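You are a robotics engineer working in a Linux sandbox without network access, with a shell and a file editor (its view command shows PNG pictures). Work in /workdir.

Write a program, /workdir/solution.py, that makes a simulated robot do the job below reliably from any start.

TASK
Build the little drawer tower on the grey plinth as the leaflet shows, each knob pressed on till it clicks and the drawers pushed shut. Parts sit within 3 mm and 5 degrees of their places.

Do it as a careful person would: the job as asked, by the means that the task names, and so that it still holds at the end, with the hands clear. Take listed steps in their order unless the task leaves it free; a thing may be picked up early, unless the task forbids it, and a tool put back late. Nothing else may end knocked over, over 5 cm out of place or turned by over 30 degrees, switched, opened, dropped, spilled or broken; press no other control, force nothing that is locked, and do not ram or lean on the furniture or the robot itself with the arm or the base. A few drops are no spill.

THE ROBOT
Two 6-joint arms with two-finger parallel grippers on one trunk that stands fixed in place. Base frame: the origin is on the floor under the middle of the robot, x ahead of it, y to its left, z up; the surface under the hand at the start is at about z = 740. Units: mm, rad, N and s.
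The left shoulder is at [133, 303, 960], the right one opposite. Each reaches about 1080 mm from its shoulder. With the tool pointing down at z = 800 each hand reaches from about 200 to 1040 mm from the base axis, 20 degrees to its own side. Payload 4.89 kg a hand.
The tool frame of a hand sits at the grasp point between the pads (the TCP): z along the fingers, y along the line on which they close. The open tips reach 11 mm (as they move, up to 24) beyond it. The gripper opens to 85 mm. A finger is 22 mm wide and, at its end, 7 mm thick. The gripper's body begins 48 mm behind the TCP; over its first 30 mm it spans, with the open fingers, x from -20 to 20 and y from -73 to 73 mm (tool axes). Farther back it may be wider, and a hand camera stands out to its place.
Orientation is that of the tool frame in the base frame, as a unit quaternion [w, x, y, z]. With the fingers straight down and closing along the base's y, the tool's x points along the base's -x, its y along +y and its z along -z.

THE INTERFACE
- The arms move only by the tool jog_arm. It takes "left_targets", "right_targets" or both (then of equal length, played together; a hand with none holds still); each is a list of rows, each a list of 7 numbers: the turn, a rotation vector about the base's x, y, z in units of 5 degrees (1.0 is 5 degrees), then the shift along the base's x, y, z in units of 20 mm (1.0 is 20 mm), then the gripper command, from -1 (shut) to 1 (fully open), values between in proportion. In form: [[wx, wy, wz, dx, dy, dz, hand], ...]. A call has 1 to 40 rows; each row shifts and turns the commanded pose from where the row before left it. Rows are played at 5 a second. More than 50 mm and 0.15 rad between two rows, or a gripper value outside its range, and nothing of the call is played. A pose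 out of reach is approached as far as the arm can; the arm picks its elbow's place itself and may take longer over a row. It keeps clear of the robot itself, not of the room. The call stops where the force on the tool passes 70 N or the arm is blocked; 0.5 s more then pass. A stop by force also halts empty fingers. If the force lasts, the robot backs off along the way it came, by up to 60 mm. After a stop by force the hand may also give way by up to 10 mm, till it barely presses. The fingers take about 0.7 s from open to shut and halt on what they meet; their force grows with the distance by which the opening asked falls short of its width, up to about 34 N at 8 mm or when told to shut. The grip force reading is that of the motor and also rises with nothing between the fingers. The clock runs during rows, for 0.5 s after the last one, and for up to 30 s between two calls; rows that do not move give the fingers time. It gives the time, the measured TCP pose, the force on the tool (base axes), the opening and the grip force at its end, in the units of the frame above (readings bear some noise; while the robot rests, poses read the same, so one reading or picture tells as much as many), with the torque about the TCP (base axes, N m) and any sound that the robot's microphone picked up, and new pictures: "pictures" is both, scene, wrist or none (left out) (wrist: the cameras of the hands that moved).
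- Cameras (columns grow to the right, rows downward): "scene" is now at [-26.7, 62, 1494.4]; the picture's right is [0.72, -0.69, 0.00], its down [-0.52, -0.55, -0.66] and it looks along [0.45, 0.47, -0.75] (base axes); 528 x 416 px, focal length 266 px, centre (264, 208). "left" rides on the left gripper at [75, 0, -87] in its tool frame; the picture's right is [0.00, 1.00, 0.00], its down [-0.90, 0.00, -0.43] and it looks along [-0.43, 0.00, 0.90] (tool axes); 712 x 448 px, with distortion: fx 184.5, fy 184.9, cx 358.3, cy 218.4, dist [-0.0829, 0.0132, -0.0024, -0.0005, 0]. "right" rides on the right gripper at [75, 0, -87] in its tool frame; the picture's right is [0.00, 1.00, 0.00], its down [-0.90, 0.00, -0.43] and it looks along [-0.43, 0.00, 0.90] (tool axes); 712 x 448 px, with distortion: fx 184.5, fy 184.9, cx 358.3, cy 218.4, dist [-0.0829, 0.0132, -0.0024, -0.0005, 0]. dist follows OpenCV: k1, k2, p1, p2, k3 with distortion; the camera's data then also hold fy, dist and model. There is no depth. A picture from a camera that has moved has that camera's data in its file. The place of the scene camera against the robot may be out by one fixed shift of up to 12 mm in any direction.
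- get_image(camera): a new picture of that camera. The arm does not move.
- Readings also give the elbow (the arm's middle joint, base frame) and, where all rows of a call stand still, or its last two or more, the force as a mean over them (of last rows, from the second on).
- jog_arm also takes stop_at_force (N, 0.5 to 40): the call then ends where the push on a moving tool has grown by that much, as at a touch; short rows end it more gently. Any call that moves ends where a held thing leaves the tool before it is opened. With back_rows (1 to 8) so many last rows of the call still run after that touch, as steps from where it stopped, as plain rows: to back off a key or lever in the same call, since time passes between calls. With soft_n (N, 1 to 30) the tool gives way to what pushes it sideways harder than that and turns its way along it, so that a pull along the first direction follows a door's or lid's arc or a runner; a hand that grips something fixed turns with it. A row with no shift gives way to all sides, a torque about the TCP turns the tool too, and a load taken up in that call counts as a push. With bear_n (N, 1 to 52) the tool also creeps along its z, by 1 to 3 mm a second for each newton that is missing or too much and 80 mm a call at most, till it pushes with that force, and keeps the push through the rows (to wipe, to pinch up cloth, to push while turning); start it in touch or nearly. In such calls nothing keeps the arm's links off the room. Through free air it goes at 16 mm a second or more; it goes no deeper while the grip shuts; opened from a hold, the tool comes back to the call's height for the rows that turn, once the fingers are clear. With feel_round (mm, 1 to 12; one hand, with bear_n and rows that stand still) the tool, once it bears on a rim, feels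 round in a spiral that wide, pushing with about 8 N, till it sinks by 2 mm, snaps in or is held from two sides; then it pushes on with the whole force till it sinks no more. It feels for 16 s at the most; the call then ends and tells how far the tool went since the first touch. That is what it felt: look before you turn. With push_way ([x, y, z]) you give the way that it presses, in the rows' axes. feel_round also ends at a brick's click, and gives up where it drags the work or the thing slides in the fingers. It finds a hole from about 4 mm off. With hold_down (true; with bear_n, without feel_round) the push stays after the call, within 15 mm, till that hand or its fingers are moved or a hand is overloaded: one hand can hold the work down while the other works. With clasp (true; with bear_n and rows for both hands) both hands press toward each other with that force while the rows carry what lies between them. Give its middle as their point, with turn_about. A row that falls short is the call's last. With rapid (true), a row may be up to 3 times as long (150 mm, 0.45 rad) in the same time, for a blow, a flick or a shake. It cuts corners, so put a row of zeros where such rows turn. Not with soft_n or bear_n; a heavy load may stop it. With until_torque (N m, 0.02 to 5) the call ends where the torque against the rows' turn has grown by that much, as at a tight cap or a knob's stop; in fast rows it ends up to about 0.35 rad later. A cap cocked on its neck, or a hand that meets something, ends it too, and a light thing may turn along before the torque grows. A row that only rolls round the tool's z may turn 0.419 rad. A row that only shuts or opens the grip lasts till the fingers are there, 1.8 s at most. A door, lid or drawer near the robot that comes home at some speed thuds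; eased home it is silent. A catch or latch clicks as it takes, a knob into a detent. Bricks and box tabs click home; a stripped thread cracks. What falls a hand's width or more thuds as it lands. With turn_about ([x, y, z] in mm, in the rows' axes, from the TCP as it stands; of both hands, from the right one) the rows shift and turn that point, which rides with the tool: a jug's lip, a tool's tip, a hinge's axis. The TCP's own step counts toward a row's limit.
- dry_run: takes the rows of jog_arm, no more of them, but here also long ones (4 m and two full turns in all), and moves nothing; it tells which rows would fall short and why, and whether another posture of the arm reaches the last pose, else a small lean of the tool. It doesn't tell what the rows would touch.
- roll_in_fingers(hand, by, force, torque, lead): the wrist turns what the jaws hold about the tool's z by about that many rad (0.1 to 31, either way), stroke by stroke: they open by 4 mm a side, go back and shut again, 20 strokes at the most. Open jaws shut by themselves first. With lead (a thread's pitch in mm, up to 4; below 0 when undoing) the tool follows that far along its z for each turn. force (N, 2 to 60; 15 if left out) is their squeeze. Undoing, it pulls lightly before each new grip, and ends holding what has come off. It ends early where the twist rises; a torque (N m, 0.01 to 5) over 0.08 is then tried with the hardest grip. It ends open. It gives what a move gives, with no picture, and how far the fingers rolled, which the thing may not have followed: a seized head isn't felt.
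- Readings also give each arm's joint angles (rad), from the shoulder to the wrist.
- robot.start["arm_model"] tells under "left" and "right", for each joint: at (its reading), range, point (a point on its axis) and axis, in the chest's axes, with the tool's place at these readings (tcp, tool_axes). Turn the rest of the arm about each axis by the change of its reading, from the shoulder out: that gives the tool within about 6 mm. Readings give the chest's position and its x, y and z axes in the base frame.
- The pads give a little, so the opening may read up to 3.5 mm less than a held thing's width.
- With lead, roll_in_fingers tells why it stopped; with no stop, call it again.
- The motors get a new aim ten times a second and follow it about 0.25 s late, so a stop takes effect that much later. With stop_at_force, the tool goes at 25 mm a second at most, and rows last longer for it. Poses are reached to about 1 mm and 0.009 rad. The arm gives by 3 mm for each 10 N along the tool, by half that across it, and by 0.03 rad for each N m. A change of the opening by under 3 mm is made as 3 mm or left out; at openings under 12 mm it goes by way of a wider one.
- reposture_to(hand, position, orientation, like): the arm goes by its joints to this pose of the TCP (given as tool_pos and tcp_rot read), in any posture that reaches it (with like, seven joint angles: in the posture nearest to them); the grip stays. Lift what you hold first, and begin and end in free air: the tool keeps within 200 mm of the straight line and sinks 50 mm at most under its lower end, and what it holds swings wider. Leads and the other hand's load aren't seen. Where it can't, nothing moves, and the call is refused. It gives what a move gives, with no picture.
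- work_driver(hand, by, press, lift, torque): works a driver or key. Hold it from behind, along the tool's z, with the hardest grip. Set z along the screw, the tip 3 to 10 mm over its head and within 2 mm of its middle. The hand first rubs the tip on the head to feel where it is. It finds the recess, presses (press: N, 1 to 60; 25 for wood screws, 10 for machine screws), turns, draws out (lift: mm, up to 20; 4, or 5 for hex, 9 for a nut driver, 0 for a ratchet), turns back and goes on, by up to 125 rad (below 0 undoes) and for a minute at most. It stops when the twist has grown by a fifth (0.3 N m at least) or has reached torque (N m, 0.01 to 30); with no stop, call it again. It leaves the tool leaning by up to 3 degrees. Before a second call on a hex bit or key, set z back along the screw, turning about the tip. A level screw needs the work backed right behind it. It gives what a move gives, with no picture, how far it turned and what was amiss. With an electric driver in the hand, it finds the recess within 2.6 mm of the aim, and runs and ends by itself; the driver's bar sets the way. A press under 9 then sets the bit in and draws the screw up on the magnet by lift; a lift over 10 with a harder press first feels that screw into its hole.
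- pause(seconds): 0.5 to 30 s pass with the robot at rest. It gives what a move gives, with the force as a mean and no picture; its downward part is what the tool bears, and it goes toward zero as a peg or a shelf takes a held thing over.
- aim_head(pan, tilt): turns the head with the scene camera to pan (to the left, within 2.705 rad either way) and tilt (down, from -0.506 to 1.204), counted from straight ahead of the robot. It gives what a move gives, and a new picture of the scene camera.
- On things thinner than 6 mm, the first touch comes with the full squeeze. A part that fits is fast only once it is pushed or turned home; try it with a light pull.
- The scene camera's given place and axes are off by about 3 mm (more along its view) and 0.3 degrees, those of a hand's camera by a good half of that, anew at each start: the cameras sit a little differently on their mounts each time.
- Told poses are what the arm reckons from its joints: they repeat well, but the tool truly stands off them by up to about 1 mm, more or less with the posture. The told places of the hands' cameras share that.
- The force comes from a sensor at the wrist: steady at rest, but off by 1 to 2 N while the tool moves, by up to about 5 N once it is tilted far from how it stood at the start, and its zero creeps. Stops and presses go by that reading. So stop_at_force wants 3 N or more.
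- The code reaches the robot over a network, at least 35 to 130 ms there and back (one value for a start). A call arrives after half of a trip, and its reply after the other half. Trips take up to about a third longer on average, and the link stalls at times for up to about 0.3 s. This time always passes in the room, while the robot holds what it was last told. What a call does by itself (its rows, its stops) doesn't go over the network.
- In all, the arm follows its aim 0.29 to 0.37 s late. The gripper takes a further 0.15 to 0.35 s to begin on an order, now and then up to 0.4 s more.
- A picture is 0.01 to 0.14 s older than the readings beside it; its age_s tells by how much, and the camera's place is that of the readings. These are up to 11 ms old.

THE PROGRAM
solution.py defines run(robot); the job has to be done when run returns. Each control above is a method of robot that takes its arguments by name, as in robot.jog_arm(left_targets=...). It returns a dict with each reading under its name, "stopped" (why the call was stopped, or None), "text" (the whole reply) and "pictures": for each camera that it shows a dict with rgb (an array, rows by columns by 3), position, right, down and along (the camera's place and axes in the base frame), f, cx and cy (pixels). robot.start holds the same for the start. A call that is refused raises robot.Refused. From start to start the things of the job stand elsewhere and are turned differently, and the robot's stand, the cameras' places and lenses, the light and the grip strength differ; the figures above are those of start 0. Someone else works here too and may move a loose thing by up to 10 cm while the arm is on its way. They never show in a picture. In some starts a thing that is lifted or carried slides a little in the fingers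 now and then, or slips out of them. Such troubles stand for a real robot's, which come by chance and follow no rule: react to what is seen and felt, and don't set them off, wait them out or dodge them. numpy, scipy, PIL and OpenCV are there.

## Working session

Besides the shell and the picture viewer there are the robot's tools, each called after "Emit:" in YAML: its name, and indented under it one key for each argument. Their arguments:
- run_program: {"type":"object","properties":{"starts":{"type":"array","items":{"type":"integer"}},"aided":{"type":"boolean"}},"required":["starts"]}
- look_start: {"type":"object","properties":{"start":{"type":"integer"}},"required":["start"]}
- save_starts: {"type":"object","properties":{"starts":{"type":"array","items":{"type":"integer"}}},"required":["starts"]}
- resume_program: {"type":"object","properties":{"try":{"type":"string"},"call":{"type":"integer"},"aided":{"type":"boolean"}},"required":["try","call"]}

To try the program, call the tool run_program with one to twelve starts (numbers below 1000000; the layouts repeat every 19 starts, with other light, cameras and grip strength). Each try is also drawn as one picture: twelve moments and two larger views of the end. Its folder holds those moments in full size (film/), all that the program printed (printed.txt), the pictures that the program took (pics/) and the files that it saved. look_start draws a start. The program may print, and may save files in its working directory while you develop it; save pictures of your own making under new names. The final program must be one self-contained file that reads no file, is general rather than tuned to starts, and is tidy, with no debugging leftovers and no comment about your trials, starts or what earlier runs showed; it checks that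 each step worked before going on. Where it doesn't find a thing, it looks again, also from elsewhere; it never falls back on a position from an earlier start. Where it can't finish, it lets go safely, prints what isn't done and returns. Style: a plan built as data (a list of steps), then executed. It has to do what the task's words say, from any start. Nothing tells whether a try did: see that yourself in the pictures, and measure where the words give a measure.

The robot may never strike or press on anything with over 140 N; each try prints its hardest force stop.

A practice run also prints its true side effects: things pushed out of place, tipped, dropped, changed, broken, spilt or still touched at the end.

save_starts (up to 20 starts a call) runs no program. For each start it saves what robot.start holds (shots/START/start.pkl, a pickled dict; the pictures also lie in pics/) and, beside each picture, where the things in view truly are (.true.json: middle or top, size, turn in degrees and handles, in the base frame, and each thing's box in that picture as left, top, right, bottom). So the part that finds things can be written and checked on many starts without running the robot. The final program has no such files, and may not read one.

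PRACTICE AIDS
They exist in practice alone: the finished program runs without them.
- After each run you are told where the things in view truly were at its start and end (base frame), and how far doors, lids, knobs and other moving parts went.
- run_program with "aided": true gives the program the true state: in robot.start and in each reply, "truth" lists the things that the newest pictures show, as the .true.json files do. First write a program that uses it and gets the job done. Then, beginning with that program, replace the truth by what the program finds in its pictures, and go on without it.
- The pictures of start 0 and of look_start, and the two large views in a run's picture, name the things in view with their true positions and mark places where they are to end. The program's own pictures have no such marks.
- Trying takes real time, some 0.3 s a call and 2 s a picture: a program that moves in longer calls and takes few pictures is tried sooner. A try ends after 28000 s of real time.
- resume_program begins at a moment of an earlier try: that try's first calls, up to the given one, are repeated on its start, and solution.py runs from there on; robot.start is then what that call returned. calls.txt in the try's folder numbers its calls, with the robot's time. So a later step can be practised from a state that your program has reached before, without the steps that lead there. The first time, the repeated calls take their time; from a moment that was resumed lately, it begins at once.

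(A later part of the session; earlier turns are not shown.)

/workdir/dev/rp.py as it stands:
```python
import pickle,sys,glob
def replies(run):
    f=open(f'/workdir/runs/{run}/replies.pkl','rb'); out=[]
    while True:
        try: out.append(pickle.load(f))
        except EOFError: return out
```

```bash
cd /workdir; cat src/g_plan.py
```

```text
# ---------------------------------------------------------------- grips and strokes

Grips = namedtuple('Grips', 'poses costs opening width')       # tool poses in a part's axes
Way = namedtuple('Way', 'cost side grips grip origin goal')    # with the part's pose as it is taken and as it is left
Step = namedtuple('Step', 'action part level needs')           # needs: the part that must be in the tower before

SIDES, OTHER = ('left', 'right'), {'left': 'right', 'right': 'left'}
BACK, LIFT = shift([-70 * Z, -35 * Z, 0 * Z]), shift(70 * Z)
PAD, PINCH, STRADDLE = 11.0, 24.0, 36.0               # half a finger's width; openings around a wall and a knob
SHUT, PROUD = -55.7, 54.0                             # y of a shut drawer's front; how far it stands out when let go
TILTS = (0, 15, -15, 30, -30, 40, -40, 50, -50, 58, -58)


def clear_grips(shape, poses, costs, opening, width):
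    balls = np.vstack(hand_balls(opening))
    gaps = Obstacles(walls_of(shape)).gaps(carry(np.array(poses)[:, None] @ BACK, balls[:, :3]), balls[:, 3])
    clear = gaps.min((1, 2)) > -0.5
    return Grips(np.array(poses)[clear], np.array(costs)[clear], opening, width)


def reaching(rim, down, along, tilt, flip, depth, width=0.0):
    """The tool with its fingertips this deep beyond a point on a rim, tilted along the rim."""
    cos, sin, _ = heading(tilt)
    return aim(along * sin + down * cos, flip * along, rim + (depth - PAD * abs(sin)) * down) @ shift(-fingertip(width) * Z)


def rim_grips(shape, offsets, depths, tilts=TILTS, walls=slice(4)):
    """Pinches on the walls of an open box. One that is both shallow and tilted lets the box sag."""
    poses, costs = [], []
    for wall in (w for w in walls_of(shape)[walls] if w.half[2] > 2):
        along = Y if wall.half[0] < 2 else X
        for offset, depth, tilt, flip in itertools.product(offsets, depths, tilts, (-1, 1)):
            poses.append(reaching(wall.pose[:3, 3] + offset * along + wall.half[2] * Z, -Z, along, tilt, flip, depth))
            costs.append(0.3 * (tilt / 45) ** 2 * (24 / depths[0]) ** 3 + 0.3 * (offset / 35) ** 2 + 1 - depth / depths[0])
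    return clear_grips(shape, poses, costs, PINCH, 2 * walls_of(shape)[0].half[0])


def corner_grips():
    """Grips across a drawer's height at its front corners."""
    choices = list(itertools.product((-39, 39), TILTS[:7], (-1, 1)))
    poses = [reaching(np.array([x, 0, DRAWER_HEIGHT / 2]), Y, X, tilt, flip, 24, DRAWER_HEIGHT) for x, tilt, flip in choices]
    return clear_grips(DRAWER, poses, [0.4 * (tilt / 45) ** 2 for _, tilt, _ in choices], 58.0, DRAWER_HEIGHT)


def pointings(choices, opening, width):
    """The tool at an angle to the z axis, the foremost corner of its fingertips at a place: (angle, place, cost)."""
    poses, costs = [], []
    for (angle, place, cost), flip in itertools.product(choices, (1, -1)):
        T = turn(Y, -angle) @ aim(-Z, flip * X)
        poses.append(shift(place - carry(T, np.array([[-flip * PAD * (angle > 0), 0, fingertip(width)]]))[0]) @ T)
        costs.append(cost + 1.0 * (flip < 0 < width))
    return Grips(np.array(poses), np.array(costs), opening, width)


def placed(grips, frames):
    """The same grips in each of the frames."""
    poses = (frames[:, None] @ grips.poses).reshape(-1, 4, 4)
    return grips._replace(poses=poses, costs=np.tile(grips.costs, len(frames)))


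GRIPS = {                                             # those with which a part can be built in
    FRAME: rim_grips(FRAME, (0, -25, 25), (24,)),
    TOP: rim_grips(TOP, (0, -30, 30), (11.5,)),
    DRAWER: rim_grips(DRAWER, (-18,), (25, 18), (30, 38, 45), slice(2)),
    KNOB: pointings([(45, (0, 0, 2.5), 0), (30, (-2.7, 0, 2.5), 0.3), (60, (2.7, 0, 2.5), 0.3), (60, (-2, 0, 2.5), 1)],
                    STRADDLE, 21.0),
}
SPARE_GRIPS = {                                       # others, with which it can be moved or turned over
    DRAWER: [corner_grips(), rim_grips(DRAWER, (0, -20, 20), (24,)),
             placed(pointings([(45, (-1.5, 0, 1.2), 2)], PINCH, 5.6), aim(-Y, np.array([Z, -Z]), (0, 0, 20.4)))],
    KNOB: [placed(GRIPS[KNOB], shift([16.5 * Z]) @ turn(X, 180))],
}
PUSHES = pointings([(45, (0, 0, 0), 0), (30, (0, 0, 0), 0.1), (55, (0, 0, 0), 0.1)], STRADDLE, STRADDLE)
HOLDS = pointings([(angle, (-x, 0, 13), (angle / 55) ** 2 + x / 50) for angle in (0, 20, 40, 55) for x in (0, 20)], 0, 0)
STROKES = {                                           # a part's way to its seat, in the seat's axes
    FRAME: shift([30 * Z, 0 * Z]),
    TOP: shift([30 * Z, 0 * Z]),
    DRAWER: shift([(0, -distance, 1.8) for distance in (DRAWER_LENGTH + 18, 92, PROUD)]),
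    KNOB: shift([30 * Z, 15 * Z, 0 * Z]),
}
PLAY = {                                              # mm and degrees: how far from its place a part is sought, and may be
    FRAME: (((1, 1, 2.5), (2, 2, 1)), (3, 2.5)),
    TOP: (((1, 1, 2.5), (2, 2, 1)), (3, 2.5)),
    DRAWER: (((1, 5, 2), (3, 1, 1)), (15, 8)),
    KNOB: ((1.5, 1), (4, 5)),
}


def seat(shape, level):
    """Where a part belongs, in the tower's axes."""
    floor = PLINTH_HEIGHT + STOREY * level
    if shape is KNOB:
        return aim(-Y, -Z, (0, SHUT, floor + FLOOR + DRAWER_HEIGHT / 2))
    return shift((0, SHUT, floor + FLOOR) if shape is DRAWER else (0, 0, floor))


def alike(name, T):
    """All the poses that are the same as T for this thing."""
    return T @ turn(Z, np.arange(0, 360, kind_of(name).period or 22.5))


def fitting(side, frames, stroke, grips, obstacles, after=np.eye(4)):
    """The cost of each grip in each of the frames, along the stroke and back out."""
    tools = frames[:, None, None] @ stroke @ grips.poses[:, None]
    return strain(side, np.concatenate([after @ tools, tools[:, :, -1:] @ BACK[::-1]], 2), grips.opening, obstacles)


def some(grips, which):
    return grips._replace(poses=grips.poses[which], costs=grips.costs[which])


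# ---------------------------------------------------------------- what is known of the desk

TRAYS = ['frame tray', 'drawer tray']


def on_desk(T):
    return aim(Z, T[:3, 0], (*T[:2, 3], DESK_HEIGHT))


class World:
    """The poses of the loose things, and the tower with the parts that are built into it."""

    def __init__(self):
        self.forget()

    def forget(self):
        self.loose, self.built, self.tower, self.parked = {}, {}, np.eye(4), {}
        self.bounds = [block((-600, 2000), (-1500, 1800), (0, DESK_HEIGHT)), rod(-60, 0, (700, 1650), 130)]

    def copy(self):
        other = World()
        other.__dict__.update(self.__dict__, loose=dict(self.loose), built=dict(self.built))
        return other

    def things(self, without=()):
        poses = {**self.loose, **{name: self.tower @ T for name, T in self.built.items()}}
        return [(shape_of(name), T) for name, T in poses.items() if name not in without]

    def solids(self, without=()):
        solids = [s for shape, T in self.things(without) for s in moved(walls_of(shape), T)]
        if 'leaflet' in self.loose:
            board = LEAFLET.solids[0]
            solids += moved([board._replace(half=board.half + 6), block((-215, 215), (50, 105), (0, 265))],
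                            self.loose['leaflet'])
        return solids + self.bounds

    def obstacles(self, side, without=(), other=None, more=()):
        """What one arm must keep clear of; other: the other arm as solids, if it is not parked."""
        other = other or arm_solids(OTHER[side], self.parked[OTHER[side]], FULL_OPENING)
        return Obstacles([*self.solids(without), *other, *more])

    def middle(self, names):
        return np.mean([centre_of(shape_of(name), self.loose[name]) for name in names], 0)

    def footprint(self, names):
        return np.vstack([carry(self.loose[name], shape_of(name).corners) for name in names])

    def fence(self):
        """Bounds the room a little beyond the outermost things on the sides away from the robot; picks parking places."""
        trays, spread = self.footprint(TRAYS), self.footprint(TRAYS + ['leaflet'])
        for quarter in range(4):
            T = turn(Z, bearing(self.loose['frame tray'][:3, 0]) + 90 * quarter)
            edge, bases = (spread @ T[:3, 0]).max(), max(MOUNT * MIRROR[side] @ T[:3, 0] for side in SIDES)
            wall = max((trays @ T[:3, 0]).max() + 190, edge + 20, bases + 340)
            if edge > bases:
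                self.bounds = self.bounds + moved([block((edge + 15, 3000), (-3000, 3000), (0, DESK_HEIGHT + 115)),
                                                   block((wall, 3000), (-3000, 3000), (0, 3000))], T)
        for side in SIDES:
            out = heading(np.arange(70, -30, -10)) * MIRROR[side]
            T = aim(-Z + 0 * out, -out, MOUNT * MIRROR[side] + 400 * out + 180 * Z)
            costs = strain(side, T[:, None], FULL_OPENING, Obstacles(self.solids())) + 0.02 * np.arange(len(T))
            self.parked[side] = joints_for(side, T[costs.argmin()])

    def floor_under(self, points):
        """The height of the desk or tray under each point."""
        heights = np.full(points.shape[:-1], DESK_HEIGHT)
        for name in set(TRAYS) & set(self.loose):
            local = carry(inverse(self.loose[name]), points)
            heights[np.all(np.abs(local[..., :2]) < shape_of(name).half[:2], -1)] += TRAY_FLOOR
        return heights

    def settled(self, name, T):
        """The pose put level on the desk or a tray, if it is nearly so."""
        shape = shape_of(name)
        up = np.round(T[2, :3]) @ T[:3, :3].T
        level = pose(Rotation.from_rotvec(np.cross(up, Z)).as_matrix(), centre_of(shape, T))
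        level = level @ shift(-centre_of(shape, T)) @ T
        corners = carry(level, shape.corners)
        floors = self.floor_under(corners)
        sink = floors[0] - corners[:, 2].min()
        return shift(sink * Z) @ level if up[2] > 0.998 and np.ptp(floors) == 0 and abs(sink) < 3.5 else T

    def free_for(self, name, poses, gap):
        """At which of the poses a part stands on the desk between the known things, this far from them."""
        points = carry(poses, skin(shape_of(name)))
        within = Delaunay(self.footprint(TRAYS + ['leaflet'])[:, :2]).find_simplex(points[..., :2]) >= 0
        points[..., 2] = np.maximum(points[..., 2], points[..., 2].min(-1, keepdims=True) + gap + 1)
        return within.all(-1) & (Obstacles(self.solids([name])).gaps(points).min(-1) > gap)

    def free_lane(self, site, gap):
        """Whether the plinth can be slid from where it is to the site, whichever way round."""
        return self.free_for('plinth', between(self.nearest_end(site), site, 12, 7)[2:], gap).all()

    def nearest_end(self, site):
        ends = alike('plinth', self.tower)
        return ends[apart(ends, site)[1].argmin()]

    def on_tower(self, name, T):
        """The pose lowered to the height of the tower's pegs."""
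        summit = carry(self.tower, self.stack().corners)[:, 2].max() - PEG / 2
        return shift((summit - carry(T, shape_of(name).corners)[:, 2].min()) * Z) @ T

    def build(self, name, level):
        self.loose.pop(name, None)
        self.built[name] = seat(shape_of(name), level)

    def adopt(self, step):
        """Counts a loose part as built in if it is found in its place, a drawer if it lies well inside its bay."""
        name, shape = step.part, shape_of(step.part)
        goals, now = alike(name, seat(shape, step.level)), inverse(self.tower) @ self.loose[name]
        mm, degrees = apart(goals, now)
        if shape is DRAWER:
            mm = np.linalg.norm(carry(inverse(goals) @ now, DRAWER_LENGTH * Y[None])[:, 0] * (1, 0.06, 1), axis=1)
        near = {FRAME: (2.5 * (step.level > 0), 2.5), TOP: (2.5, 2.5), DRAWER: (5.5, 12), KNOB: (5, 25)}[shape]
        if np.any((mm < near[0]) & (degrees < near[1])):
            self.build(name, step.level)
            self.built[name][1, 3] = now[1, 3] if shape is DRAWER else self.built[name][1, 3]
        return name in self.built

    def stack(self, without=()):
        return Stack([(shape_of(name), T) for name, T in self.built.items() if name not in without])

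    def picks(self, name, side, grips):
        """For each grip, the cost of taking up a loose part with it, and the pose of the part to go by."""
        origins = alike(name, self.loose[name])
        costs = fitting(side, origins, np.eye(4)[None], grips, self.obstacles(side, [name]), LIFT)
        return costs.min(0) + grips.costs, origins[costs.argmin(0)]

    def placings(self, name, side, grips, goals, stroke):
        """The grips with which a part can go along the stroke to one of the goals, with their costs and goals."""
        points = carry(goals[:, None] @ stroke, skin(shape_of(name)))
        loose = [s for shape, T in self.things([name, *self.built, *TRAYS]) for s in moved(walls_of(shape), T)]
        gaps = Obstacles(loose).gaps(points).min((1, 2))
        clear = (gaps > 3) & (Obstacles(self.solids([name, *self.built])).gaps(points).min((1, 2)) > -2)
        costs = np.full((len(goals), len(grips.poses)), np.inf)
        if clear.any() and costs.size:
            costs[clear] = fitting(side, goals[clear], stroke, grips, self.obstacles(side, [name]))
            costs[clear] += 6 * np.exp(-gaps[clear, None] / 6)
        good = np.isfinite(costs.min(0))
        return some(grips._replace(costs=grips.costs + costs.min(0)), good), goals[costs.argmin(0)[good]]

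    def ways(self, name, goals, stroke, choice=None):
        """Ways to bring a part along the stroke to one of the goals, best first; choice: (side, grips) pairs."""
        ways = []
        for side, grips in choice or [(side, GRIPS[shape_of(name)]) for side in SIDES]:
            grips, ends = self.placings(name, side, grips, goals, stroke)
            if len(ends):
                costs, origins = self.picks(name, side, grips) if name in self.loose else (grips.costs, ends)
                ways += [Way(cost, side, grips, *rest) for cost, *rest in zip(costs, grips.poses, origins, ends)]
        return sorted((way for way in ways if way.cost < np.inf), key=first)

    def homing(self, step, site):
        """The goals and the stroke of a step. The first frame, once seated, slides the plinth to the site."""
        shape = shape_of(step.part)
        if shape is FRAME and step.level == 0:
            slide = between(self.nearest_end(site), site, 20, 12) @ seat(FRAME, 0)
            return slide[:1], np.vstack([STROKES[FRAME], inverse(slide[0]) @ slide])
        goals = alike(step.part, self.tower @ seat(shape, step.level))
        return goals[goals[:, 2, 0] < -0.3] if shape is KNOB else goals, STROKES[shape]

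    def nudge(self, side, frame, distance, grips, without=(), other=None):
        """The best way for an empty hand to come along the frame's z: its cost, and the tool's last pose in the frame."""
        rolls = turn(Z, np.arange(0, 360, 22.5))
        stroke = shift(np.linspace(distance * Z, 0, 2 + int(distance / 16)))
        costs = grips.costs + fitting(side, frame @ rolls, stroke, grips, self.obstacles(side, without, other))
        roll, grip = np.unravel_index(costs.argmin(), costs.shape)
        return costs[roll, grip], rolls[roll] @ grips.poses[grip]

    def standing_out(self, name):
        """How far from its bay a hand has to begin in order to push a drawer."""
        return max(SHUT - self.built[name][1, 3], PROUD) + 15

    def push(self, side, step):
        return self.nudge(side, self.tower @ seat(KNOB, step.level), self.standing_out(step.part), PUSHES,
                          [step.part, *(name for name in self.built if shape_of(name) is KNOB)])

    def hold(self, side, tool):
        """How the other hand best holds the tower down while this one presses a knob on, ending at this pose."""
        q = joints_for(side, shift(np.outer([0, -60], self.tower[:3, 1])) @ tool)
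        presser = [s for each in q if np.isfinite(each).all() for s in arm_solids(side, each, STRADDLE)]
        return self.nudge(OTHER[side], self.tower @ seat(TOP, 3), 30, HOLDS, other=presser)

    def with_hold(self, ways):
        """The best of the ways to press a knob on, counting the hold that goes with each."""
        best = [way for side in SIDES for way in [w for w in ways if w.side == side][:2]]
        best = [way._replace(cost=way.cost + self.hold(way.side, way.goal @ way.grip)[0]) for way in best]
        return sorted((way for way in best if way.cost < np.inf), key=first)

    def free_places(self, name, rest, near):
        """Poses around a place at which a part can rest, out of the lane in front of the tower."""
        spots = near * (1, 1, 0) + grid(range(-480, 481, 40), range(-480, 481, 40), [0])
        spots[:, 2] = self.floor_under(spots)
        spots = spots[Obstacles(self.solids([name])).gaps(spots + 25 * Z) > 15]
        poses = (shift(spots)[:, None] @ turn(Z, np.arange(0, 360, 20.0)) @ rest).reshape(-1, 4, 4)
        crowded = self.copy()
        crowded.bounds = self.bounds + moved([block((-110, 110), (-330, 0), (0, 200))], self.tower)
        return poses[crowded.free_for(name, poses, 25.0 if shape_of(name) is KNOB else 12.0)]

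    def stopover(self, name, near, onward=None, choice=None):
        """A way to set a part down in a free place, from where one of the onward (side, grips) can take it; or None."""
        sort = kind_of(name)
        if not choice:
            kinds = [GRIPS[sort.shape], *SPARE_GRIPS.get(sort.shape, [])]
            choice = [(side, some(grips, np.isfinite(self.picks(name, side, grips)[0])))
                      for grips in kinds for side in SIDES]
        for rest in sort.rests:
            usable = [(side, some(grips, (rest @ grips.poses)[:, 2, 2] < -0.2)) for side, grips in choice]
            if not any(len(grips.poses) for _, grips in usable):
                continue
            poses = self.free_places(name, rest, near)
            costs = np.full(len(poses), np.inf if onward else 0.0)
            for side, grips in onward or ():
                grips = some(grips, (rest @ grips.poses)[:, 2, 2] < -0.2)
                grips = some(grips, np.argsort(grips.costs)[:6])
                if len(grips.poses) and len(poses):
                    picks = fitting(side, poses, np.eye(4)[None], grips, self.obstacles(side, [name]), LIFT)
                    costs = np.minimum(costs, (picks + grips.costs).min(1))
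            costs += np.linalg.norm(poses[:, :3, 3] - near, axis=1) / 400
            ways = []
            for k in np.argsort(costs)[:min(np.isfinite(costs).sum(), 300)]:
                stroke = inverse(poses[k]) @ shift([40 * Z, 0 * Z]) @ poses[k]
                found = self.ways(name, alike(name, poses[k]), stroke, usable)
                ways += [way._replace(cost=way.cost + costs[k]) for way in found[:1]]
                if len(ways) == 10:
                    break
            if ways:
                return min(ways, key=first)
        return None


# ---------------------------------------------------------------- the plan

FRAMES, KNOBS = ([f'{name} {n}' for n in (1, 2, 3)] for name in ('frame', 'knob'))
DRAWERS = ['pink drawer', 'teal drawer', 'purple drawer']     # from the bottom up, as the leaflet shows them
PARTS = [*FRAMES, 'top', *DRAWERS, *KNOBS]
USUAL_COST = {'stack': 0.1, 'slide in': 0.6, 'push shut': 0.4, 'press on': 3.4}     # even with plenty of room


def make_plan(world):
    """The job as a list of steps in the leaflet's order. Of like parts, one that is in no other's way goes last."""
    def in_turn(names):
        def cost(order):
            rest, total = world.copy(), 0
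            for name in order:
                total += min(5, *(rest.picks(name, side, GRIPS[shape_of(name)])[0].min() for side in SIDES))
                del rest.loose[name]
            return total
        return min(itertools.permutations(names), key=cost)

    storeys, drawers = ['plinth', *in_turn(FRAMES), 'top'], [(name, DRAWERS.index(name)) for name in in_turn(DRAWERS)]
    plan = [Step('stack', name, level, storeys[level]) for level, name in enumerate(storeys[1:])]
    for name, level in drawers:
        plan += [Step('slide in', name, level, 'top'), Step('push shut', name, level, name)]
    plan += [Step('press on', name, level, DRAWERS[level]) for level, name in enumerate(KNOBS)]
    return plan + [Step('push shut', name, level, name) for name, level in drawers]


def choose_site(world, plan):
    """The pose for the tower at which all steps go best, as near as may be to where the plinth lies."""
    stages, stage = [], world.copy()
    for step in dict.fromkeys(plan):
        grips, choice, base = GRIPS[shape_of(step.part)], [], np.inf
        for side in SIDES if step.part in stage.loose else ():
            costs = stage.picks(step.part, side, grips)[0]
            choice.append((side, some(grips, np.argsort(costs)[:min(np.isfinite(costs).sum(), 24)])))
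            base = min(base, costs.min())
        stages.append((step, stage.copy(), choice, base))
        stage.build(step.part, step.level)

    def cost_of(site, step, stage, choice, base):
        stage, grips = stage.copy(), GRIPS[shape_of(step.part)]
        stage.tower = stage.tower if step is plan[0] else site
        if step.action == 'push shut':
            return min(stage.push(side, step)[0] for side in SIDES)
        if step is plan[0] and not stage.free_lane(site, 3.5):
            return np.inf
        goals, stroke = stage.homing(step, site)
        if base == np.inf:
            return min(stage.placings(step.part, side, grips, goals, stroke)[0].costs.min(initial=np.inf) for side in SIDES)
        ways = stage.ways(step.part, goals, stroke, choice)
        ways = stage.with_hold(ways) if step.action == 'press on' else ways
        return ways[0].cost - base if ways else np.inf

    offsets = np.array(list(itertools.product(*[np.arange(-240, 241, 40)] * 2, [0])))
    sites = (shift(offsets)[:, None] @ world.tower @ turn(Z, np.arange(0, 360, 12.0))).reshape(-1, 4, 4)
    mm, degrees = apart(sites, world.tower)
    degrees = np.minimum(degrees, 180 - degrees)
    moving = mm / 100 + degrees / 60 + 0.3 * (mm + degrees > 1) + 1.5 * ((mm > 45) | (degrees > 27))
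    free = world.free_for('plinth', sites, 5.0) | (moving < 0.01)
    best, least = world.tower, np.inf
    for site, total in sorted(zip(sites[free], moving[free]), key=lambda pair: pair[1]):
        costs = []
        for entry in stages:
            if total + sum(costs) >= least or sum(costs) == np.inf:
                stages.insert(0, stages.pop(int(np.argmax(costs or [0]))))
                break
            costs.append(max(cost_of(site, *entry) - USUAL_COST[entry[0].action], 0))
        if len(costs) == len(stages) and total + sum(costs) < least:
            best, least = site, total + sum(costs)
    DBG.update(sites=free.sum(), least=least, parts=[(e[0].part, round(float(cost_of(best, *e)), 1)) for e in stages])  #DBG
    return best
DBG = {}  #DBG
```

```bash
cd /workdir; sed -n 1,260p src/i_build.py
```

```text
# ---------------------------------------------------------------- getting about and looking

SURVEY = [('left', (450, 600), 10), ('left', (720, 330), 15), ('left', (620, 120), 15),
          ('right', (560, -250), 10), ('right', (680, 20), 15)]   # side, place of the hand, its tilt outward
OVERHEAD = 1100.0                                     # a height for the hand that is above all things
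AHEAD = np.array([720.0, 320.0, DESK_HEIGHT])         # the middle of what the arms can reach


class Scout:
    """Moves the arms clear of all things, and keeps the world up to date with what their cameras show."""

    def __init__(self, robot):
        self.doubts = {}                              # what has to be looked at again, with its last known pose
        self.world = World()
        self.arms = {side: Arm(robot, side, self.world, self.doubts) for side in SIDES}
        self.unseen = []                              # room that is not known to be free
        self.busy = SIDES[0]                          # the side whose arm worked last
        self.tries = 0                                # how often the present step has gone wrong

    def carrier(self):
        return next((arm for arm in self.arms.values() if arm.part), None)

    def obstacles(self, arm):
        return Obstacles(self.world.solids() + self.arms[OTHER[arm.side]].solids() + self.unseen)

    def travel(self, arm, goal, opening=None):
        load = carry(inverse(arm.grip), skin(shape_of(arm.part))) if arm.part else None
        if opening is not None and opening < arm.opening - 1:
            arm.shut_to(opening)
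        end = joints_for(arm.side, goal)
        widest = max(arm.width, opening or 0)
        path = np.isfinite(end).all() and route(arm.side, arm.joints, end, widest, self.obstacles(arm), load)
        if not path:
            raise Setback(f'there is no free way for the {arm.side} hand')
        if opening is not None and opening > arm.opening + 1:
            arm.opening = opening
        arm.follow(path)

    def park(self, side):
        arm, goal = self.arms[side], posture(side, self.world.parked[side])[0]
        if apart(arm.target, goal)[0] > 5:
            self.travel(arm, goal)

    def use(self, side):
        self.park(OTHER[side])
        self.busy = side
        return self.arms[side]

    def whim(self, count):
        """Random costs that grow with the tries, so that what went wrong is not done in just the same way again."""
        return CHANCE.random(count) * min(self.tries, 4) / 4

    def glance(self, point, distance, earlier):
        """A picture of the point from above, from another place than the earlier ones."""
        tilts, azimuths, rolls = grid((0, 17, 34), range(0, 360, 45), range(0, 360, 45)).T
        rays = heading(azimuths) * heading(tilts)[:, 1:2] - Z * heading(tilts)[:, :1]
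        eyes = point - distance * rays
        tools = aim(rays, heading(rolls), eyes) @ turn(Y, 8) @ shift(-LENS)
        sameness = sum(3 * np.exp(-np.sum((eyes - view.eye) ** 2, 1) / (0.55 * distance) ** 2) for view in earlier)
        offers = []
        for arm in [self.carrier()] if self.carrier() else self.arms.values():
            side, obstacles = arm.side, self.world.obstacles(arm.side, more=self.unseen)
            costs = strain(side, tools[:, None], arm.width, obstacles) + sameness + tilts / 60 + self.whim(len(tools))
            costs += np.linalg.norm(np.nan_to_num(joints_for(side, tools) - arm.joints) * LEVERS, axis=1) / 900
            if arm.part:
                load = carry(tools @ inverse(arm.grip), skin(shape_of(arm.part)))
                costs[obstacles.gaps(load).min(1) < SAFE] = np.inf
            offers.append((costs.min(), arm, tools[costs.argmin()]))
        cost, arm, tool = min(offers, key=first)
        if cost == np.inf:
            return []
        self.travel(self.use(arm.side), tool)
        return [arm.look()]

    def find(self, names, views, centre, radius, distance, looks, hints=()):
        """Finds loose things around a centre, looking from other places while some are missing. Returns the views.

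        Things for which there are hints have gone astray, and may lie in any way.
        """
        world, near, middle = self.world, [], np.append(centre[:2], DESK_HEIGHT + 30)
        for attempt in range(4):
            for aside in heading(CHANCE.uniform(0, 360) + 120 * np.arange(3 if attempt else looks)):
                near += self.glance(middle + aside * radius * attempt / 4, distance, near)
            mess = min(1 + attempt, 2) if hints else attempt // 3
            found = recognise(names, views + near, centre, radius * (1 + attempt / 3), world.things(names), mess, hints,
                              0.025 * attempt)
            if len(found) == len(names):
                break
        world.loose.update(found)
        for name in found:
            self.doubts.pop(name, None)
        return views + near

    def survey(self):
        """Looks over the whole desk from high up, then closer at the parts."""
        world, views = self.world, []
        world.forget()
        self.unseen = [block((420, 2000), (-1500, 1800), (0, OVERHEAD - 70))]
        for arm in self.arms.values():
            arm.straight(shift((OVERHEAD - arm.target[2, 3]) * Z) @ arm.target)
            world.parked[arm.side] = joints_for(arm.side, aim(-Z, -X, (450, 480, OVERHEAD) * MIRROR[arm.side]))
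        for side, place, tilt in SURVEY:
            place = np.append(place + 40 * self.whim(2), OVERHEAD)
            self.travel(self.use(side), aim(-Z, MOUNT * MIRROR[side] - place, place) @ turn(Y, -tilt))
            views.append(self.arms[side].look())

        def seek(names, centre, *search):
            views[:] = self.find(names, views, centre, *search)
            missing = [name for name in names if name not in world.loose and name not in KNOBS]
            if missing:
                raise Setback('these were not found: ' + ', '.join(missing))

        seek(DRAWERS, AHEAD - 150 * Y, 480, 450, 0)
        seek(['drawer tray'], world.middle(DRAWERS), 160, 450, 0)
        seek(['frame tray'], AHEAD + 200 * Y, 480, 450, 0)
        seek(['plinth'], world.middle(TRAYS), 200, 450, 0)
        seek(['leaflet'], world.middle(['plinth']), 520, 450, 0)
        world.loose.update({name: on_desk(world.loose[name]) for name in TRAYS})
        world.fence()
        self.unseen = [block((230, 2000), (-1500, 1800), (0, DESK_HEIGHT + 135))]
        seek(DRAWERS + KNOBS, world.middle(['drawer tray']), 270, 290, 3)
        seek(['plinth'], world.middle(['plinth']), 60, 240, 1)
        seek(FRAMES + ['top'], world.middle(['frame tray']), 220, 270, 3)
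        self.unseen = []
        self.doubts.clear()
        self.doubts.update({name: world.loose['drawer tray'] for name in KNOBS if name not in world.loose})
        world.tower = on_desk(world.loose.pop('plinth'))
        world.built['plinth'] = np.eye(4)

    def look_over(self, place):
        """Sees what has moved around a place, and looks for the parts there that are astray."""
        world, doubts, views = self.world, self.doubts, []

        def near(T):
            return np.linalg.norm(T[:2, 3] - place[:2, 3]) < 220

        for _ in range(3):
            views += self.glance(np.append(place[:2, 3], DESK_HEIGHT + 30), 300, views)
        if not views:
            raise Setback('there is no place to look from')
        if near(world.tower):
            world.tower = on_desk(find_tower(world.stack(), world.tower, views, world.things([*world.built, *doubts])))
        for name in PARTS:
            if name in world.loose and name not in doubts and near(world.loose[name]):
                score, T = inspect(kind_of(name), world.loose[name], views, world.things([name, *doubts]))
                log('   still there?', name, round(score, 2), show(inverse(world.loose[name]) @ T))  #DBG
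                (world.loose if score > kind_of(name).doubtful else doubts)[name] = T
        for name in [name for name in doubts if name not in PARTS and near(doubts[name])]:
            del doubts[name]
        astray = [name for name in doubts if near(doubts[name])]
        if astray:
            hints = [(name, T) for name in astray for T in (doubts[name], world.on_tower(name, doubts[name]))]
            self.find(astray, views, place[:3, 3], 170 + 10 * self.tries, 300, 0, hints)
        for name in astray: log('  refound', name, *((show(world.loose[name]), true_error(name, world.loose[name])) if name not in doubts else ['NO']))  #DBG

    def sharpen(self, name, view):
        """Measures a loose part in a near view."""
        world, shape = self.world, shape_of(name)
        others = neighbours(shape, world.loose[name], world.things([name]))
        found = fit(shape, world.loose[name], [view], (3, 3, 1.5), (1.5, 1.5, 2.5), others)
        level = world.settled(name, found.pose)
        if level is not found.pose:
            found = fit(shape, level, [view], (1, 1, 0.4), (0.2, 0.2, 1), others)
        log('   sharpen', name, f'{found.support:.2f}', round(found.seen), 'change', show(inverse(world.loose[name]) @ found.pose), true_error(name, found.pose))  #DBG
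        if found.support < (0.38 if shape is DRAWER else 0.46) - 0.015 * self.tries:
            raise Setback(f'the {name} is not where it was')
        world.loose[name] = found.pose

    def sight_tower(self, view, without=(), mm=2.5):
        """Fits the tower by all its parts but those named; further off only if it does not show where it was."""
        world, shape = self.world, self.world.stack(without)
        others = neighbours(shape, world.tower, world.things(set(world.built) - set(without)))
        found, wide = (fit(shape, on_desk(world.tower), [view], (off, off, 0.8), (0.15, 0.15, min(0.6 * off, 4)), others)
                       for off in (mm, 9))
        log('   tower', f'{found.support:.2f} {wide.support:.2f}', round(found.seen), 'change', show(inverse(world.tower) @ found.pose), show(inverse(world.tower) @ wide.pose) if wide.support > found.support + 0.04 else '', true_error('plinth', found.pose))  #DBG
        return wide if found.support < min(0.55, wide.support - 0.04 - 2 / (found.seen + 1)) else found

    def measure_tower(self, view, without=(), mm=2.5):
        found = self.sight_tower(view, without, mm)
        if found.seen < 5:
            return
        if found.support < 0.42 - 0.015 * self.tries or apart(found.pose, self.world.tower)[0] > 12:
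            self.doubts['tower'] = self.world.tower
            raise Setback('the tower is not where it was')
        self.world.tower = found.pose

    def measure_part(self, name, view, mm, degrees):
        """Measures a part of the tower. Returns the fit, with the pose in the tower's axes."""
        world = self.world
        found = fit(shape_of(name), world.tower @ world.built[name], [view], mm, degrees, world.things([name]),
                    world.tower[:3, :3])
        log('   check', name, f'{found.support:.2f}', round(found.seen), show(inverse(world.tower @ world.built[name]) @ found.pose), found.spread.round(2))  #DBG
        return found._replace(pose=inverse(world.tower) @ found.pose)

    def in_place(self, name, view):
        """Whether a view shows a part in the tower where it should be."""
        world, sort = self.world, kind_of(name)
        self.measure_tower(view, [name] * (len(world.built) > 2))
        sought, allowed = PLAY[sort.shape]
        found = self.measure_part(name, view, *sought)
        colour = coverage(sort.shape, world.tower @ found.pose, [view], sort.likeness, world.things([name]))
        log('   colour', round(colour, 2))  #DBG
        return (found.support * min(colour / 0.6, 1) > 0.4
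                and np.all(np.less(apart(found.pose, world.built[name]), allowed)))

    def vantage(self, arm, home, step):
        """A picture from that pose around the home pose from which the place of the step shows best."""
        world, obstacles = self.world, self.obstacles(arm)
        if step.action == 'stack':
            points = carry(world.tower @ seat(FRAME, step.level), grid((-56, -25, 25, 56), (-52, 0, 52), (4,)))
        else:
            points = carry(world.tower @ seat(DRAWER, step.level), grid((-52, -26, 0, 26, 52), (-5,), (-2, 20, 42)))
        choices = grid(range(-110, 111, 55), range(-110, 111, 55), (0, 45, 90), (0, 20, -20))
        offsets, yaws = choices[:, :3] @ world.tower[:3, :3].T, choices[:, 3]
        goals = shift(home[:3, 3] + offsets) @ turn(Z, yaws) @ pose(home[:3, :3])
        costs = strain(arm.side, goals[:, None], arm.width, obstacles) / 10 + self.whim(len(goals)) / 4
        costs += np.linalg.norm(offsets, axis=1) / 700 + np.abs(yaws) / 250
        if arm.part:
            costs[obstacles.gaps(carry(goals @ inverse(arm.grip), skin(shape_of(arm.part)))).min(1) < 10] = np.inf
        things = world.things()
        for k in np.flatnonzero(np.isfinite(costs)):
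            view = arm.view(goals[k])
            nearness = np.minimum(150 / np.linalg.norm(points - view.eye, axis=1), 1.1)
            costs[k] -= np.mean(view.in_sight(points, things) * nearness)
        if costs.min() == np.inf:
            raise Setback('there is no place to look from')
        log('   vantage', round(costs.min(), 2), choices[costs.argmin()], '#', call_no())  #DBG
        self.travel(arm, goals[costs.argmin()])
        return arm.look()


# ---------------------------------------------------------------- doing the job

TRIES = 14
NUDGES = 1.3 * np.array([(0, 0), (0, 1), (0, -1), (0, 0), (1, 0), (-1, 0), (0, 0), (0, 2), (0, -2)])    # aims, in turn


class Builder(Scout):
    """Carries the steps out."""

    def __init__(self, robot):
        super().__init__(robot)
        self.plan = []
        self.found = self.site = np.eye(4)            # where the plinth lay, and the pose chosen for the tower
        self.holder = None                            # the arm that holds the tower down
        self.misses = 0                               # how often the present part has failed to go in
        self.trouble = None                           # the last setback

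    def persist(self, action, *arguments):
        """Does something, and again after each setback. Returns whether it came to an end."""
        self.misses = 0
        for self.tries in range(TRIES):
            try:
                action(*arguments)
                return True
            except Setback as setback:
                log('SETBACK', call_no(), setback)  #DBG
                self.trouble = setback
```

```bash
cd /workdir; sed -n 260,520p src/i_build.py
```

```text
                self.trouble = setback
        return False

    def carry_out(self, step):
        """Does a step if those that it builds on are done, or says why it is not done; then empties the hands."""
        log('STEP', *step, '#', call_no())  #DBG
        if step.needs not in self.world.built or self.carrier():
            print(f'Not done: {step.action} the {step.part}, as an earlier step failed.')
        elif not self.persist(self.attempt, step):
            print(f'Not done: {step.action} the {step.part}, as {self.trouble}.')
        self.persist(self.let_go)

    def attempt(self, step):
        world, name = self.world, step.part
        self.stop_holding()
        if name in self.doubts and name in world.built:
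            world.loose[name] = world.tower @ world.built.pop(name)
        for doubt in (name, 'tower', 'hand'):
            if doubt in self.doubts:
                self.look_over(self.doubts[doubt])
        if name in self.doubts:
            raise Setback(f'the {name} is not to be seen')
        if len(world.built) == 1 and (apart(self.found, world.tower)[0] > 10 or not world.free_lane(self.site, 0.0)):
            self.found, self.site = world.tower, choose_site(world, self.plan)
            log('site', show(inverse(world.tower) @ self.site), DBG)  #DBG
        if not (name in world.loose and world.adopt(step)):
            getattr(self, step.action.replace(' ', '_'))(step)

    # ---- taking and leaving parts

    def take(self, name, way):
        arm, world = self.use(way.side), self.world
        log('  take', name, way.side, round(way.cost, 2), 'grip', show(way.grip), '#', call_no())  #DBG
        self.travel(arm, way.origin @ way.grip @ BACK[0], way.grips.opening)
        before = self.doubts[name] = world.loose[name]
        self.sharpen(name, arm.look())
        goal = world.loose[name] @ inverse(before) @ way.origin @ way.grip
        arm.straight(goal @ BACK[0], goal @ BACK[1])
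        if arm.feel(goal, 4.0, 5.0) < 3:
            arm.grasp(name, way, goal)
        if not arm.part:
            arm.straight(arm.target @ BACK[0])
            raise Setback(f'the fingers did not get hold of the {name}')
        del world.loose[name], self.doubts[name]
        arm.straight(LIFT @ arm.target)
        arm.look()
        return arm

    def set_down(self, arm, goal):
        name = arm.part
        self.travel(arm, shift(40 * Z) @ goal @ arm.grip)
        arm.look()
        arm.straight(shift(30 * Z) @ goal @ arm.grip)
        arm.feel(shift(-5 * Z) @ goal @ arm.grip, 3.5, 3.0)
        self.world.loose[name] = self.world.settled(name, arm.held)
        arm.release()

    def let_go(self):
        """Takes the hand off the tower, and sets down what is held: in a free place, or else where it was taken."""
        self.stop_holding()
        arm = self.carrier()
        if arm:
            way = self.tries % 2 == 0 and self.world.stopover(arm.part, self.world.tower[:3, 3], choice=arm.hold())
            self.set_down(self.use(arm.side), way.goal if way else arm.taken.origin)

    def withdraw(self):
        for side in (self.busy, OTHER[self.busy]):
            self.park(side)

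    def fetch(self, step):
        """Has a hand hold the step's part so that it can be built in. Returns the arm and the place in the tower."""
        world, name = self.world, step.part
        for _ in range(4):
            arm, (goals, stroke) = self.carrier(), world.homing(step, self.site)
            choice = arm and self.use(arm.side).hold()
            ways = world.ways(name, goals, stroke, choice)
            ways = world.with_hold(ways) if step.action == 'press on' else ways
            if ways and (not arm or arm.sure):
                way = ways[(self.tries - self.misses) // 3 % len(ways)]
                return arm or self.take(name, way), inverse(world.tower) @ way.goal
            onward = [(side, world.placings(name, side, GRIPS[shape_of(name)], goals, stroke)[0]) for side in SIDES]
            way = world.stopover(name, world.tower[:3, 3], onward, choice)
            log('  stopover', way and (way.side, round(way.cost, 1), show(way.goal)))  #DBG
            if way is None:
                break
            self.set_down(arm or self.take(name, way), way.goal)
        self.doubts.update({name: world.loose[name]} if name in world.loose else {}, tower=world.tower)
        raise Setback(f'there is no way to bring the {name} to the tower')

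    # ---- working at the tower

    @contextlib.contextmanager
    def closing_in(self, arm):
        """Begins with a look at the part in the hand. After a setback the hand backs off to where it began."""
        start, view = arm.target, arm.look()
        if not arm.sure:
            raise Setback(f'the {arm.part} does not lie right in the fingers')
        try:
            yield view
        except Setback:
            arm.straight(start if arm.part else arm.target @ BACK[0], step=10.0)
            raise

    def miss(self, arm, patience=4):
        """The setback of a part that has failed to go in. Now and then it has the tower looked over, or a new grip."""
        self.misses += 1
        arm.sure &= self.misses % patience > 0
        if self.misses % 3 == 0:
            self.doubts['tower'] = self.world.tower
        return Setback(f'the {arm.part} did not go into its place')

    def finish(self, arm, step, offset=np.eye(4)):
        """Lets go of a part in the tower and makes sure that it stays there."""
        world, name = self.world, step.part
        world.build(name, step.level)
        world.built[name] = offset @ world.built[name]
        self.doubts[name] = world.tower @ world.built[name]
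        arm.release()
        view = arm.look()
        self.stop_holding()
        if not (self.in_place(name, view) or self.in_place(name, self.vantage(arm, arm.target, step))):
            raise Setback(f'the {name} is not in its place')
        del self.doubts[name]

    def hold_down(self, holder, cost, tool):
        if cost == np.inf:
            raise Setback('there is no way to hold the tower down')
        spot = self.world.tower @ seat(TOP, 3)
        self.travel(holder, spot @ shift(30 * Z) @ tool, 0.0)
        self.holder = holder
        if holder.feel(spot @ shift(-5 * Z) @ tool, 5.0) > 12:
            raise Setback('the hand stopped short of the top')
        holder.rest(5, bear_n=35, hold_down=True, push_way=[0, 0, -1])
        log('   hold', show(inverse(spot @ tool) @ holder.pose), holder.force)  #DBG

    def stop_holding(self):
        holder, self.holder = self.holder, None
        if holder:
            above = shift(45 * Z) @ holder.target
            holder.play(between(holder.target, above, 8.0)[1:])       # some of this only takes the push off
            holder.straight(above)

    # ---- the steps

    def stack(self, step):
        """Sets a frame or the top on the pegs below it. With the first frame, the plinth is slid to the site."""
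        world = self.world
        arm, place = self.fetch(step)
        self.measure_tower(self.vantage(arm, shift(35 * Z) @ world.tower @ place @ arm.grip, step))
        goal = world.tower @ place @ shift([*NUDGES[self.misses % len(NUDGES)], 0])
        self.travel(arm, shift(26 * Z) @ goal @ arm.grip)
        with self.closing_in(arm):
            for height in (15, 10):
                arm.straight(shift(height * Z) @ goal @ arm.grip)
            log('   hover', show(inverse(goal) @ arm.held))  #DBG
            arm.feel(shift(-4 * Z) @ goal @ arm.grip, 5.0, 2.0)
            log('   seated', show(inverse(goal) @ arm.held), arm.force)  #DBG
            if abs(arm.held[2, 3] - goal[2, 3]) > 2.8:
                raise self.miss(arm)
            if step.level == 0:
                world.tower = world.tower @ place @ inverse(seat(FRAME, 0))
                site = aim(Z, self.site[:3, 0], (*self.site[:2, 3], world.tower[2, 3]))
                if sum(apart(world.tower, site)) > 6:
                    self.doubts['tower'] = site
                    arm.go(between(world.tower, site, 6, 2)[1:] @ inverse(world.tower) @ arm.target)
                    world.tower = self.doubts.pop('tower')
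        self.finish(arm, step)

    def slide_in(self, step):
        """Slides a drawer into its bay as far as the fingers allow. The tower gives way easily, so it is watched."""
        world = self.world
        arm, place = self.fetch(step)
        self.measure_tower(self.vantage(arm, world.tower @ place @ STROKES[DRAWER][0] @ arm.grip, step))
        across, up = NUDGES[self.misses % len(NUDGES)]
        start = world.tower @ place @ shift((across, 0, up)) @ STROKES[DRAWER][0]
        self.travel(arm, start @ arm.grip)
        with self.closing_in(arm):
            for way in (5, 10):
                arm.straight(start @ shift(way * Y) @ arm.grip)
            log('   ready', show(inverse(start) @ arm.held))  #DBG
            if (arm.feel(shift(16 * start[:3, 1]) @ arm.target, 3.0, 2.0) > 5
                    or (inverse(world.tower) @ self.sight_tower(arm.look()).pose)[1, 3] > 5):
                raise self.miss(arm)
            left = arm.feel(shift(((inverse(arm.held) @ world.tower @ place)[1, 3] - PROUD) * start[:3, 1]) @ arm.target, 5.0)
            log('   in', round(left, 1), show(inverse(world.tower @ place) @ arm.held), arm.force)  #DBG
            if left > 12:
                raise self.miss(arm)
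            self.measure_tower(arm.look())
        self.finish(arm, step, shift(-(PROUD + left) * Y))

    def push_shut(self, step):
        """Pushes a drawer with the fingertips on both sides of its stud, unless it is known to be shut, and looks."""
        world, name = self.world, step.part
        offers = [(*world.push(side, step), side) for side in SIDES]
        cost, tool, side = min(offers, key=lambda offer: offer[0] + (offer[2] != self.busy))
        if cost == np.inf:
            raise Setback(f'there is no way to push the {name}')
        arm, face = self.use(side), world.tower @ seat(KNOB, step.level)
        if world.built[name][1, 3] < SHUT:
            self.travel(arm, face @ shift(world.standing_out(name) * Z) @ tool, STRADDLE)
            left = arm.feel(face @ shift(-1.0 * Z) @ tool, 5.0)
            log('   pushed', round(left, 1), arm.force)  #DBG
            world.built[name][1, 3] = SHUT - max(left - 2, 0)
            arm.straight(face @ shift((45 + left) * Z) @ tool)
        view = self.vantage(arm, face @ shift(45 * Z) @ tool, step)
        self.measure_tower(view, [name])
        found = self.measure_part(name, view, (0.7, 4, 0.05), 0.3)
        if found.support < 0.42 - 0.015 * self.tries or SHUT - found.pose[1, 3] > 2.8 + 0.2 * self.tries:
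            world.built[name][1, 3] = min(found.pose[1, 3], SHUT - 1)
            raise Setback(f'the {name} is not shut')
        world.build(name, step.level)

    def press_on(self, step):
        """Presses a knob onto a drawer's stud till it clicks, while the other hand holds the tower down."""
        world, drawer = self.world, step.needs
        arm, place = self.fetch(step)
        self.measure_tower(self.vantage(arm, world.tower @ place @ shift(40 * Z) @ arm.grip, step))
        self.travel(arm, world.tower @ place @ shift(40 * Z) @ arm.grip)
        self.hold_down(self.arms[OTHER[arm.side]], *world.hold(arm.side, world.tower @ place @ arm.grip))
        arm.straight(world.tower @ place @ shift(28 * Z) @ arm.grip)
        with self.closing_in(arm) as view:
            self.measure_tower(view, (), 1.0)
            found = self.measure_part(drawer, view, (0.7, 0.5, 0.5), 0.3)
            goal = world.tower @ found.pose @ inverse(world.built[drawer]) @ place
            for distance in (16, 11):
                arm.straight(goal @ shift(distance * Z) @ arm.grip)
            log('   ready', show(inverse(goal) @ arm.held))  #DBG
            arm.clicked = False
            arm.feel(goal @ shift(-9 * Z) @ arm.grip, 18.0, 1.5)
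            log('   pressed', show(inverse(goal) @ arm.held), arm.force, arm.clicked)  #DBG
            if not arm.clicked:
                arm.rest(5, bear_n=22, feel_round=4, push_way=(-goal[:3, 2]).tolist())
                log('   felt round', show(inverse(goal) @ arm.held), arm.force, arm.clicked)  #DBG
            if not arm.clicked:
                pressed = arm.target
                arm.straight(shift(20 * goal[:3, 2]) @ pressed, step=5.0)
                if SHUT - self.measure_part(drawer, arm.look(), (0.7, 12, 0.5), 0.3).pose[1, 3] < 8:
                    raise self.miss(arm, 2)
                arm.feel(shift(-14 * goal[:3, 2]) @ pressed, 28.0, 1.5)     # the drawer came along: the knob is half on
        self.finish(arm, step)


def run(robot):
    builder = Builder(robot)
    if not builder.persist(builder.survey):
        print(f'Not done: nothing is built, as {builder.trouble}.')
        return
    for name, T in builder.world.loose.items(): log('  ', name, true_error(name, T))  #DBG
    builder.plan = make_plan(builder.world)
    for step in builder.plan:
        builder.carry_out(step)
    if not builder.persist(builder.withdraw):
        print(f'The hands are clear but not drawn back, as {builder.trouble}.')
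```

```bash
cd /workdir; cat dev/dbg.py; cat dev/mk.py; cat dev/verify.py
```

```text
# ---- development only
import pickle as _pickle, time as _time
_TRUTH, _CALLS = {}, []
_LOG = open('log.txt', 'w')
def log(*a): print(*a, file=_LOG, flush=True)
def call_no(): return _CALLS[0].n
def show(T):
    return '(' + ' '.join(f'{v:.1f}' for v in T[:3, 3]) + '|' + ' '.join(f'{v:.1f}' for v in np.degrees(Rotation.from_matrix(T[:3, :3]).as_rotvec())) + ')'
def true_error(name, T):
    key = {'plinth': 'grey plinth', 'top': 'tower top'}.get(name, 'tower frame' if name.startswith('frame ') and 'tray' not in name else 'drawer knob' if 'knob' in name else name)
    ts = [t for t in _TRUTH.get('now', []) if t['name'].endswith(key)]
    if not ts: return ''
    c = centre_of(kind_of(name).shape, T)
    t = min(ts, key=lambda t: np.linalg.norm(c - t['centre']))
    return f"[true off {np.round(c - t['centre'], 1)} yaw {(bearing(T[:3, 0]) - t.get('yaw', 0) + 180) % 360 - 180:.1f}]"
class _Recorder:
    def __init__(self, robot):
        self.robot, self.start, self.Refused, self.n = robot, robot.start, robot.Refused, 0
        self.file = open('replies.pkl', 'wb'); self.keep('start', {}, robot.start)
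    def keep(self, name, kw, reply):
        _pickle.dump((name, kw, dict(reply)), self.file); self.file.flush()
        if reply.get('truth'):
            new = reply['truth']; names = {t['name'] for t in new}
            _TRUTH['now'] = new + [t for t in _TRUTH.get('now', []) if t['name'] not in names or 'knob' in t['name'] or 'frame' in t['name']][:60]
    def __getattr__(self, name):
        def call(**kw):
            reply = getattr(self.robot, name)(**kw); self.n += 1; self.keep(name, kw, reply)
            extra = [l for l in reply['text'].split('\n') if not l.startswith(('clock', 'left_', 'right_', 'chest', 'head pan', 'left joints', 'right joints', 'left picture', 'right picture', 'stopped in'))] if name != 'get_image' else []
            if extra or reply.get('stopped'): log(f'      #{self.n}', (reply.get('stopped') or '').replace('the force on the tool changed by as much as was asked; the commanded pose now lies on the row', 'force')[:150 if 'as was asked' not in (reply.get('stopped') or '') else 40], '|', ' / '.join(extra)[:250])
            return reply
        return call
_run = run
def run(robot):
    t = _time.process_time(); r = _Recorder(robot); _CALLS.append(r)
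    try: _run(r)
    finally: log('calls', r.n, 'cpu', round(_time.process_time() - t))
import glob,sys,re
src=''.join(open(f).read() for f in sorted(glob.glob('/workdir/src/*.py')))
if 'final' in sys.argv: src=''.join(l for l in src.splitlines(True) if '#DBG' not in l)
else: src+=open('/workdir/dev/dbg.py').read()
open('/workdir/solution.py','w').write(src); compile(src,'s','exec'); print(len(src.splitlines()),'lines')
"""last true place of every part in aided runs, in the plinth's axes"""
import sys,glob,os,numpy as np
sys.path.insert(0,'/workdir/dev')
from rp import replies
for run in sorted(glob.glob(f'/workdir/runs/{sys.argv[1]}')):
    R=replies(os.path.basename(run)); last={}
    for n,kw,r in R:
        for t in r.get('truth') or []:
            key=t['name'] if 'knob' not in t['name'] and t['name']!='tower frame' else (t['name'],round((t['centre'][2]-773)/46)) if t['centre'][2]>765 else None
            if key: last[key]=t
    f=last.get(('tower frame',0)); a=np.radians(f['yaw']); M=np.array([[np.cos(a),np.sin(a),0],[-np.sin(a),np.cos(a),0],[0,0,1]]); c=np.array([*f['centre'][:2],0])
    o=[]
    for k,t in last.items():
        if any(w in t['name'] for w in ('little','knob','tower')): o.append((t['name'].split()[1][:2],t['centre'][2],f"{t['name'].split()[1][:2]}{np.round(M@(t['centre']-c)).astype(int).tolist()}".replace(' ','')))
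    print(run[-11:],' '.join(x[2] for x in sorted(o)))
```

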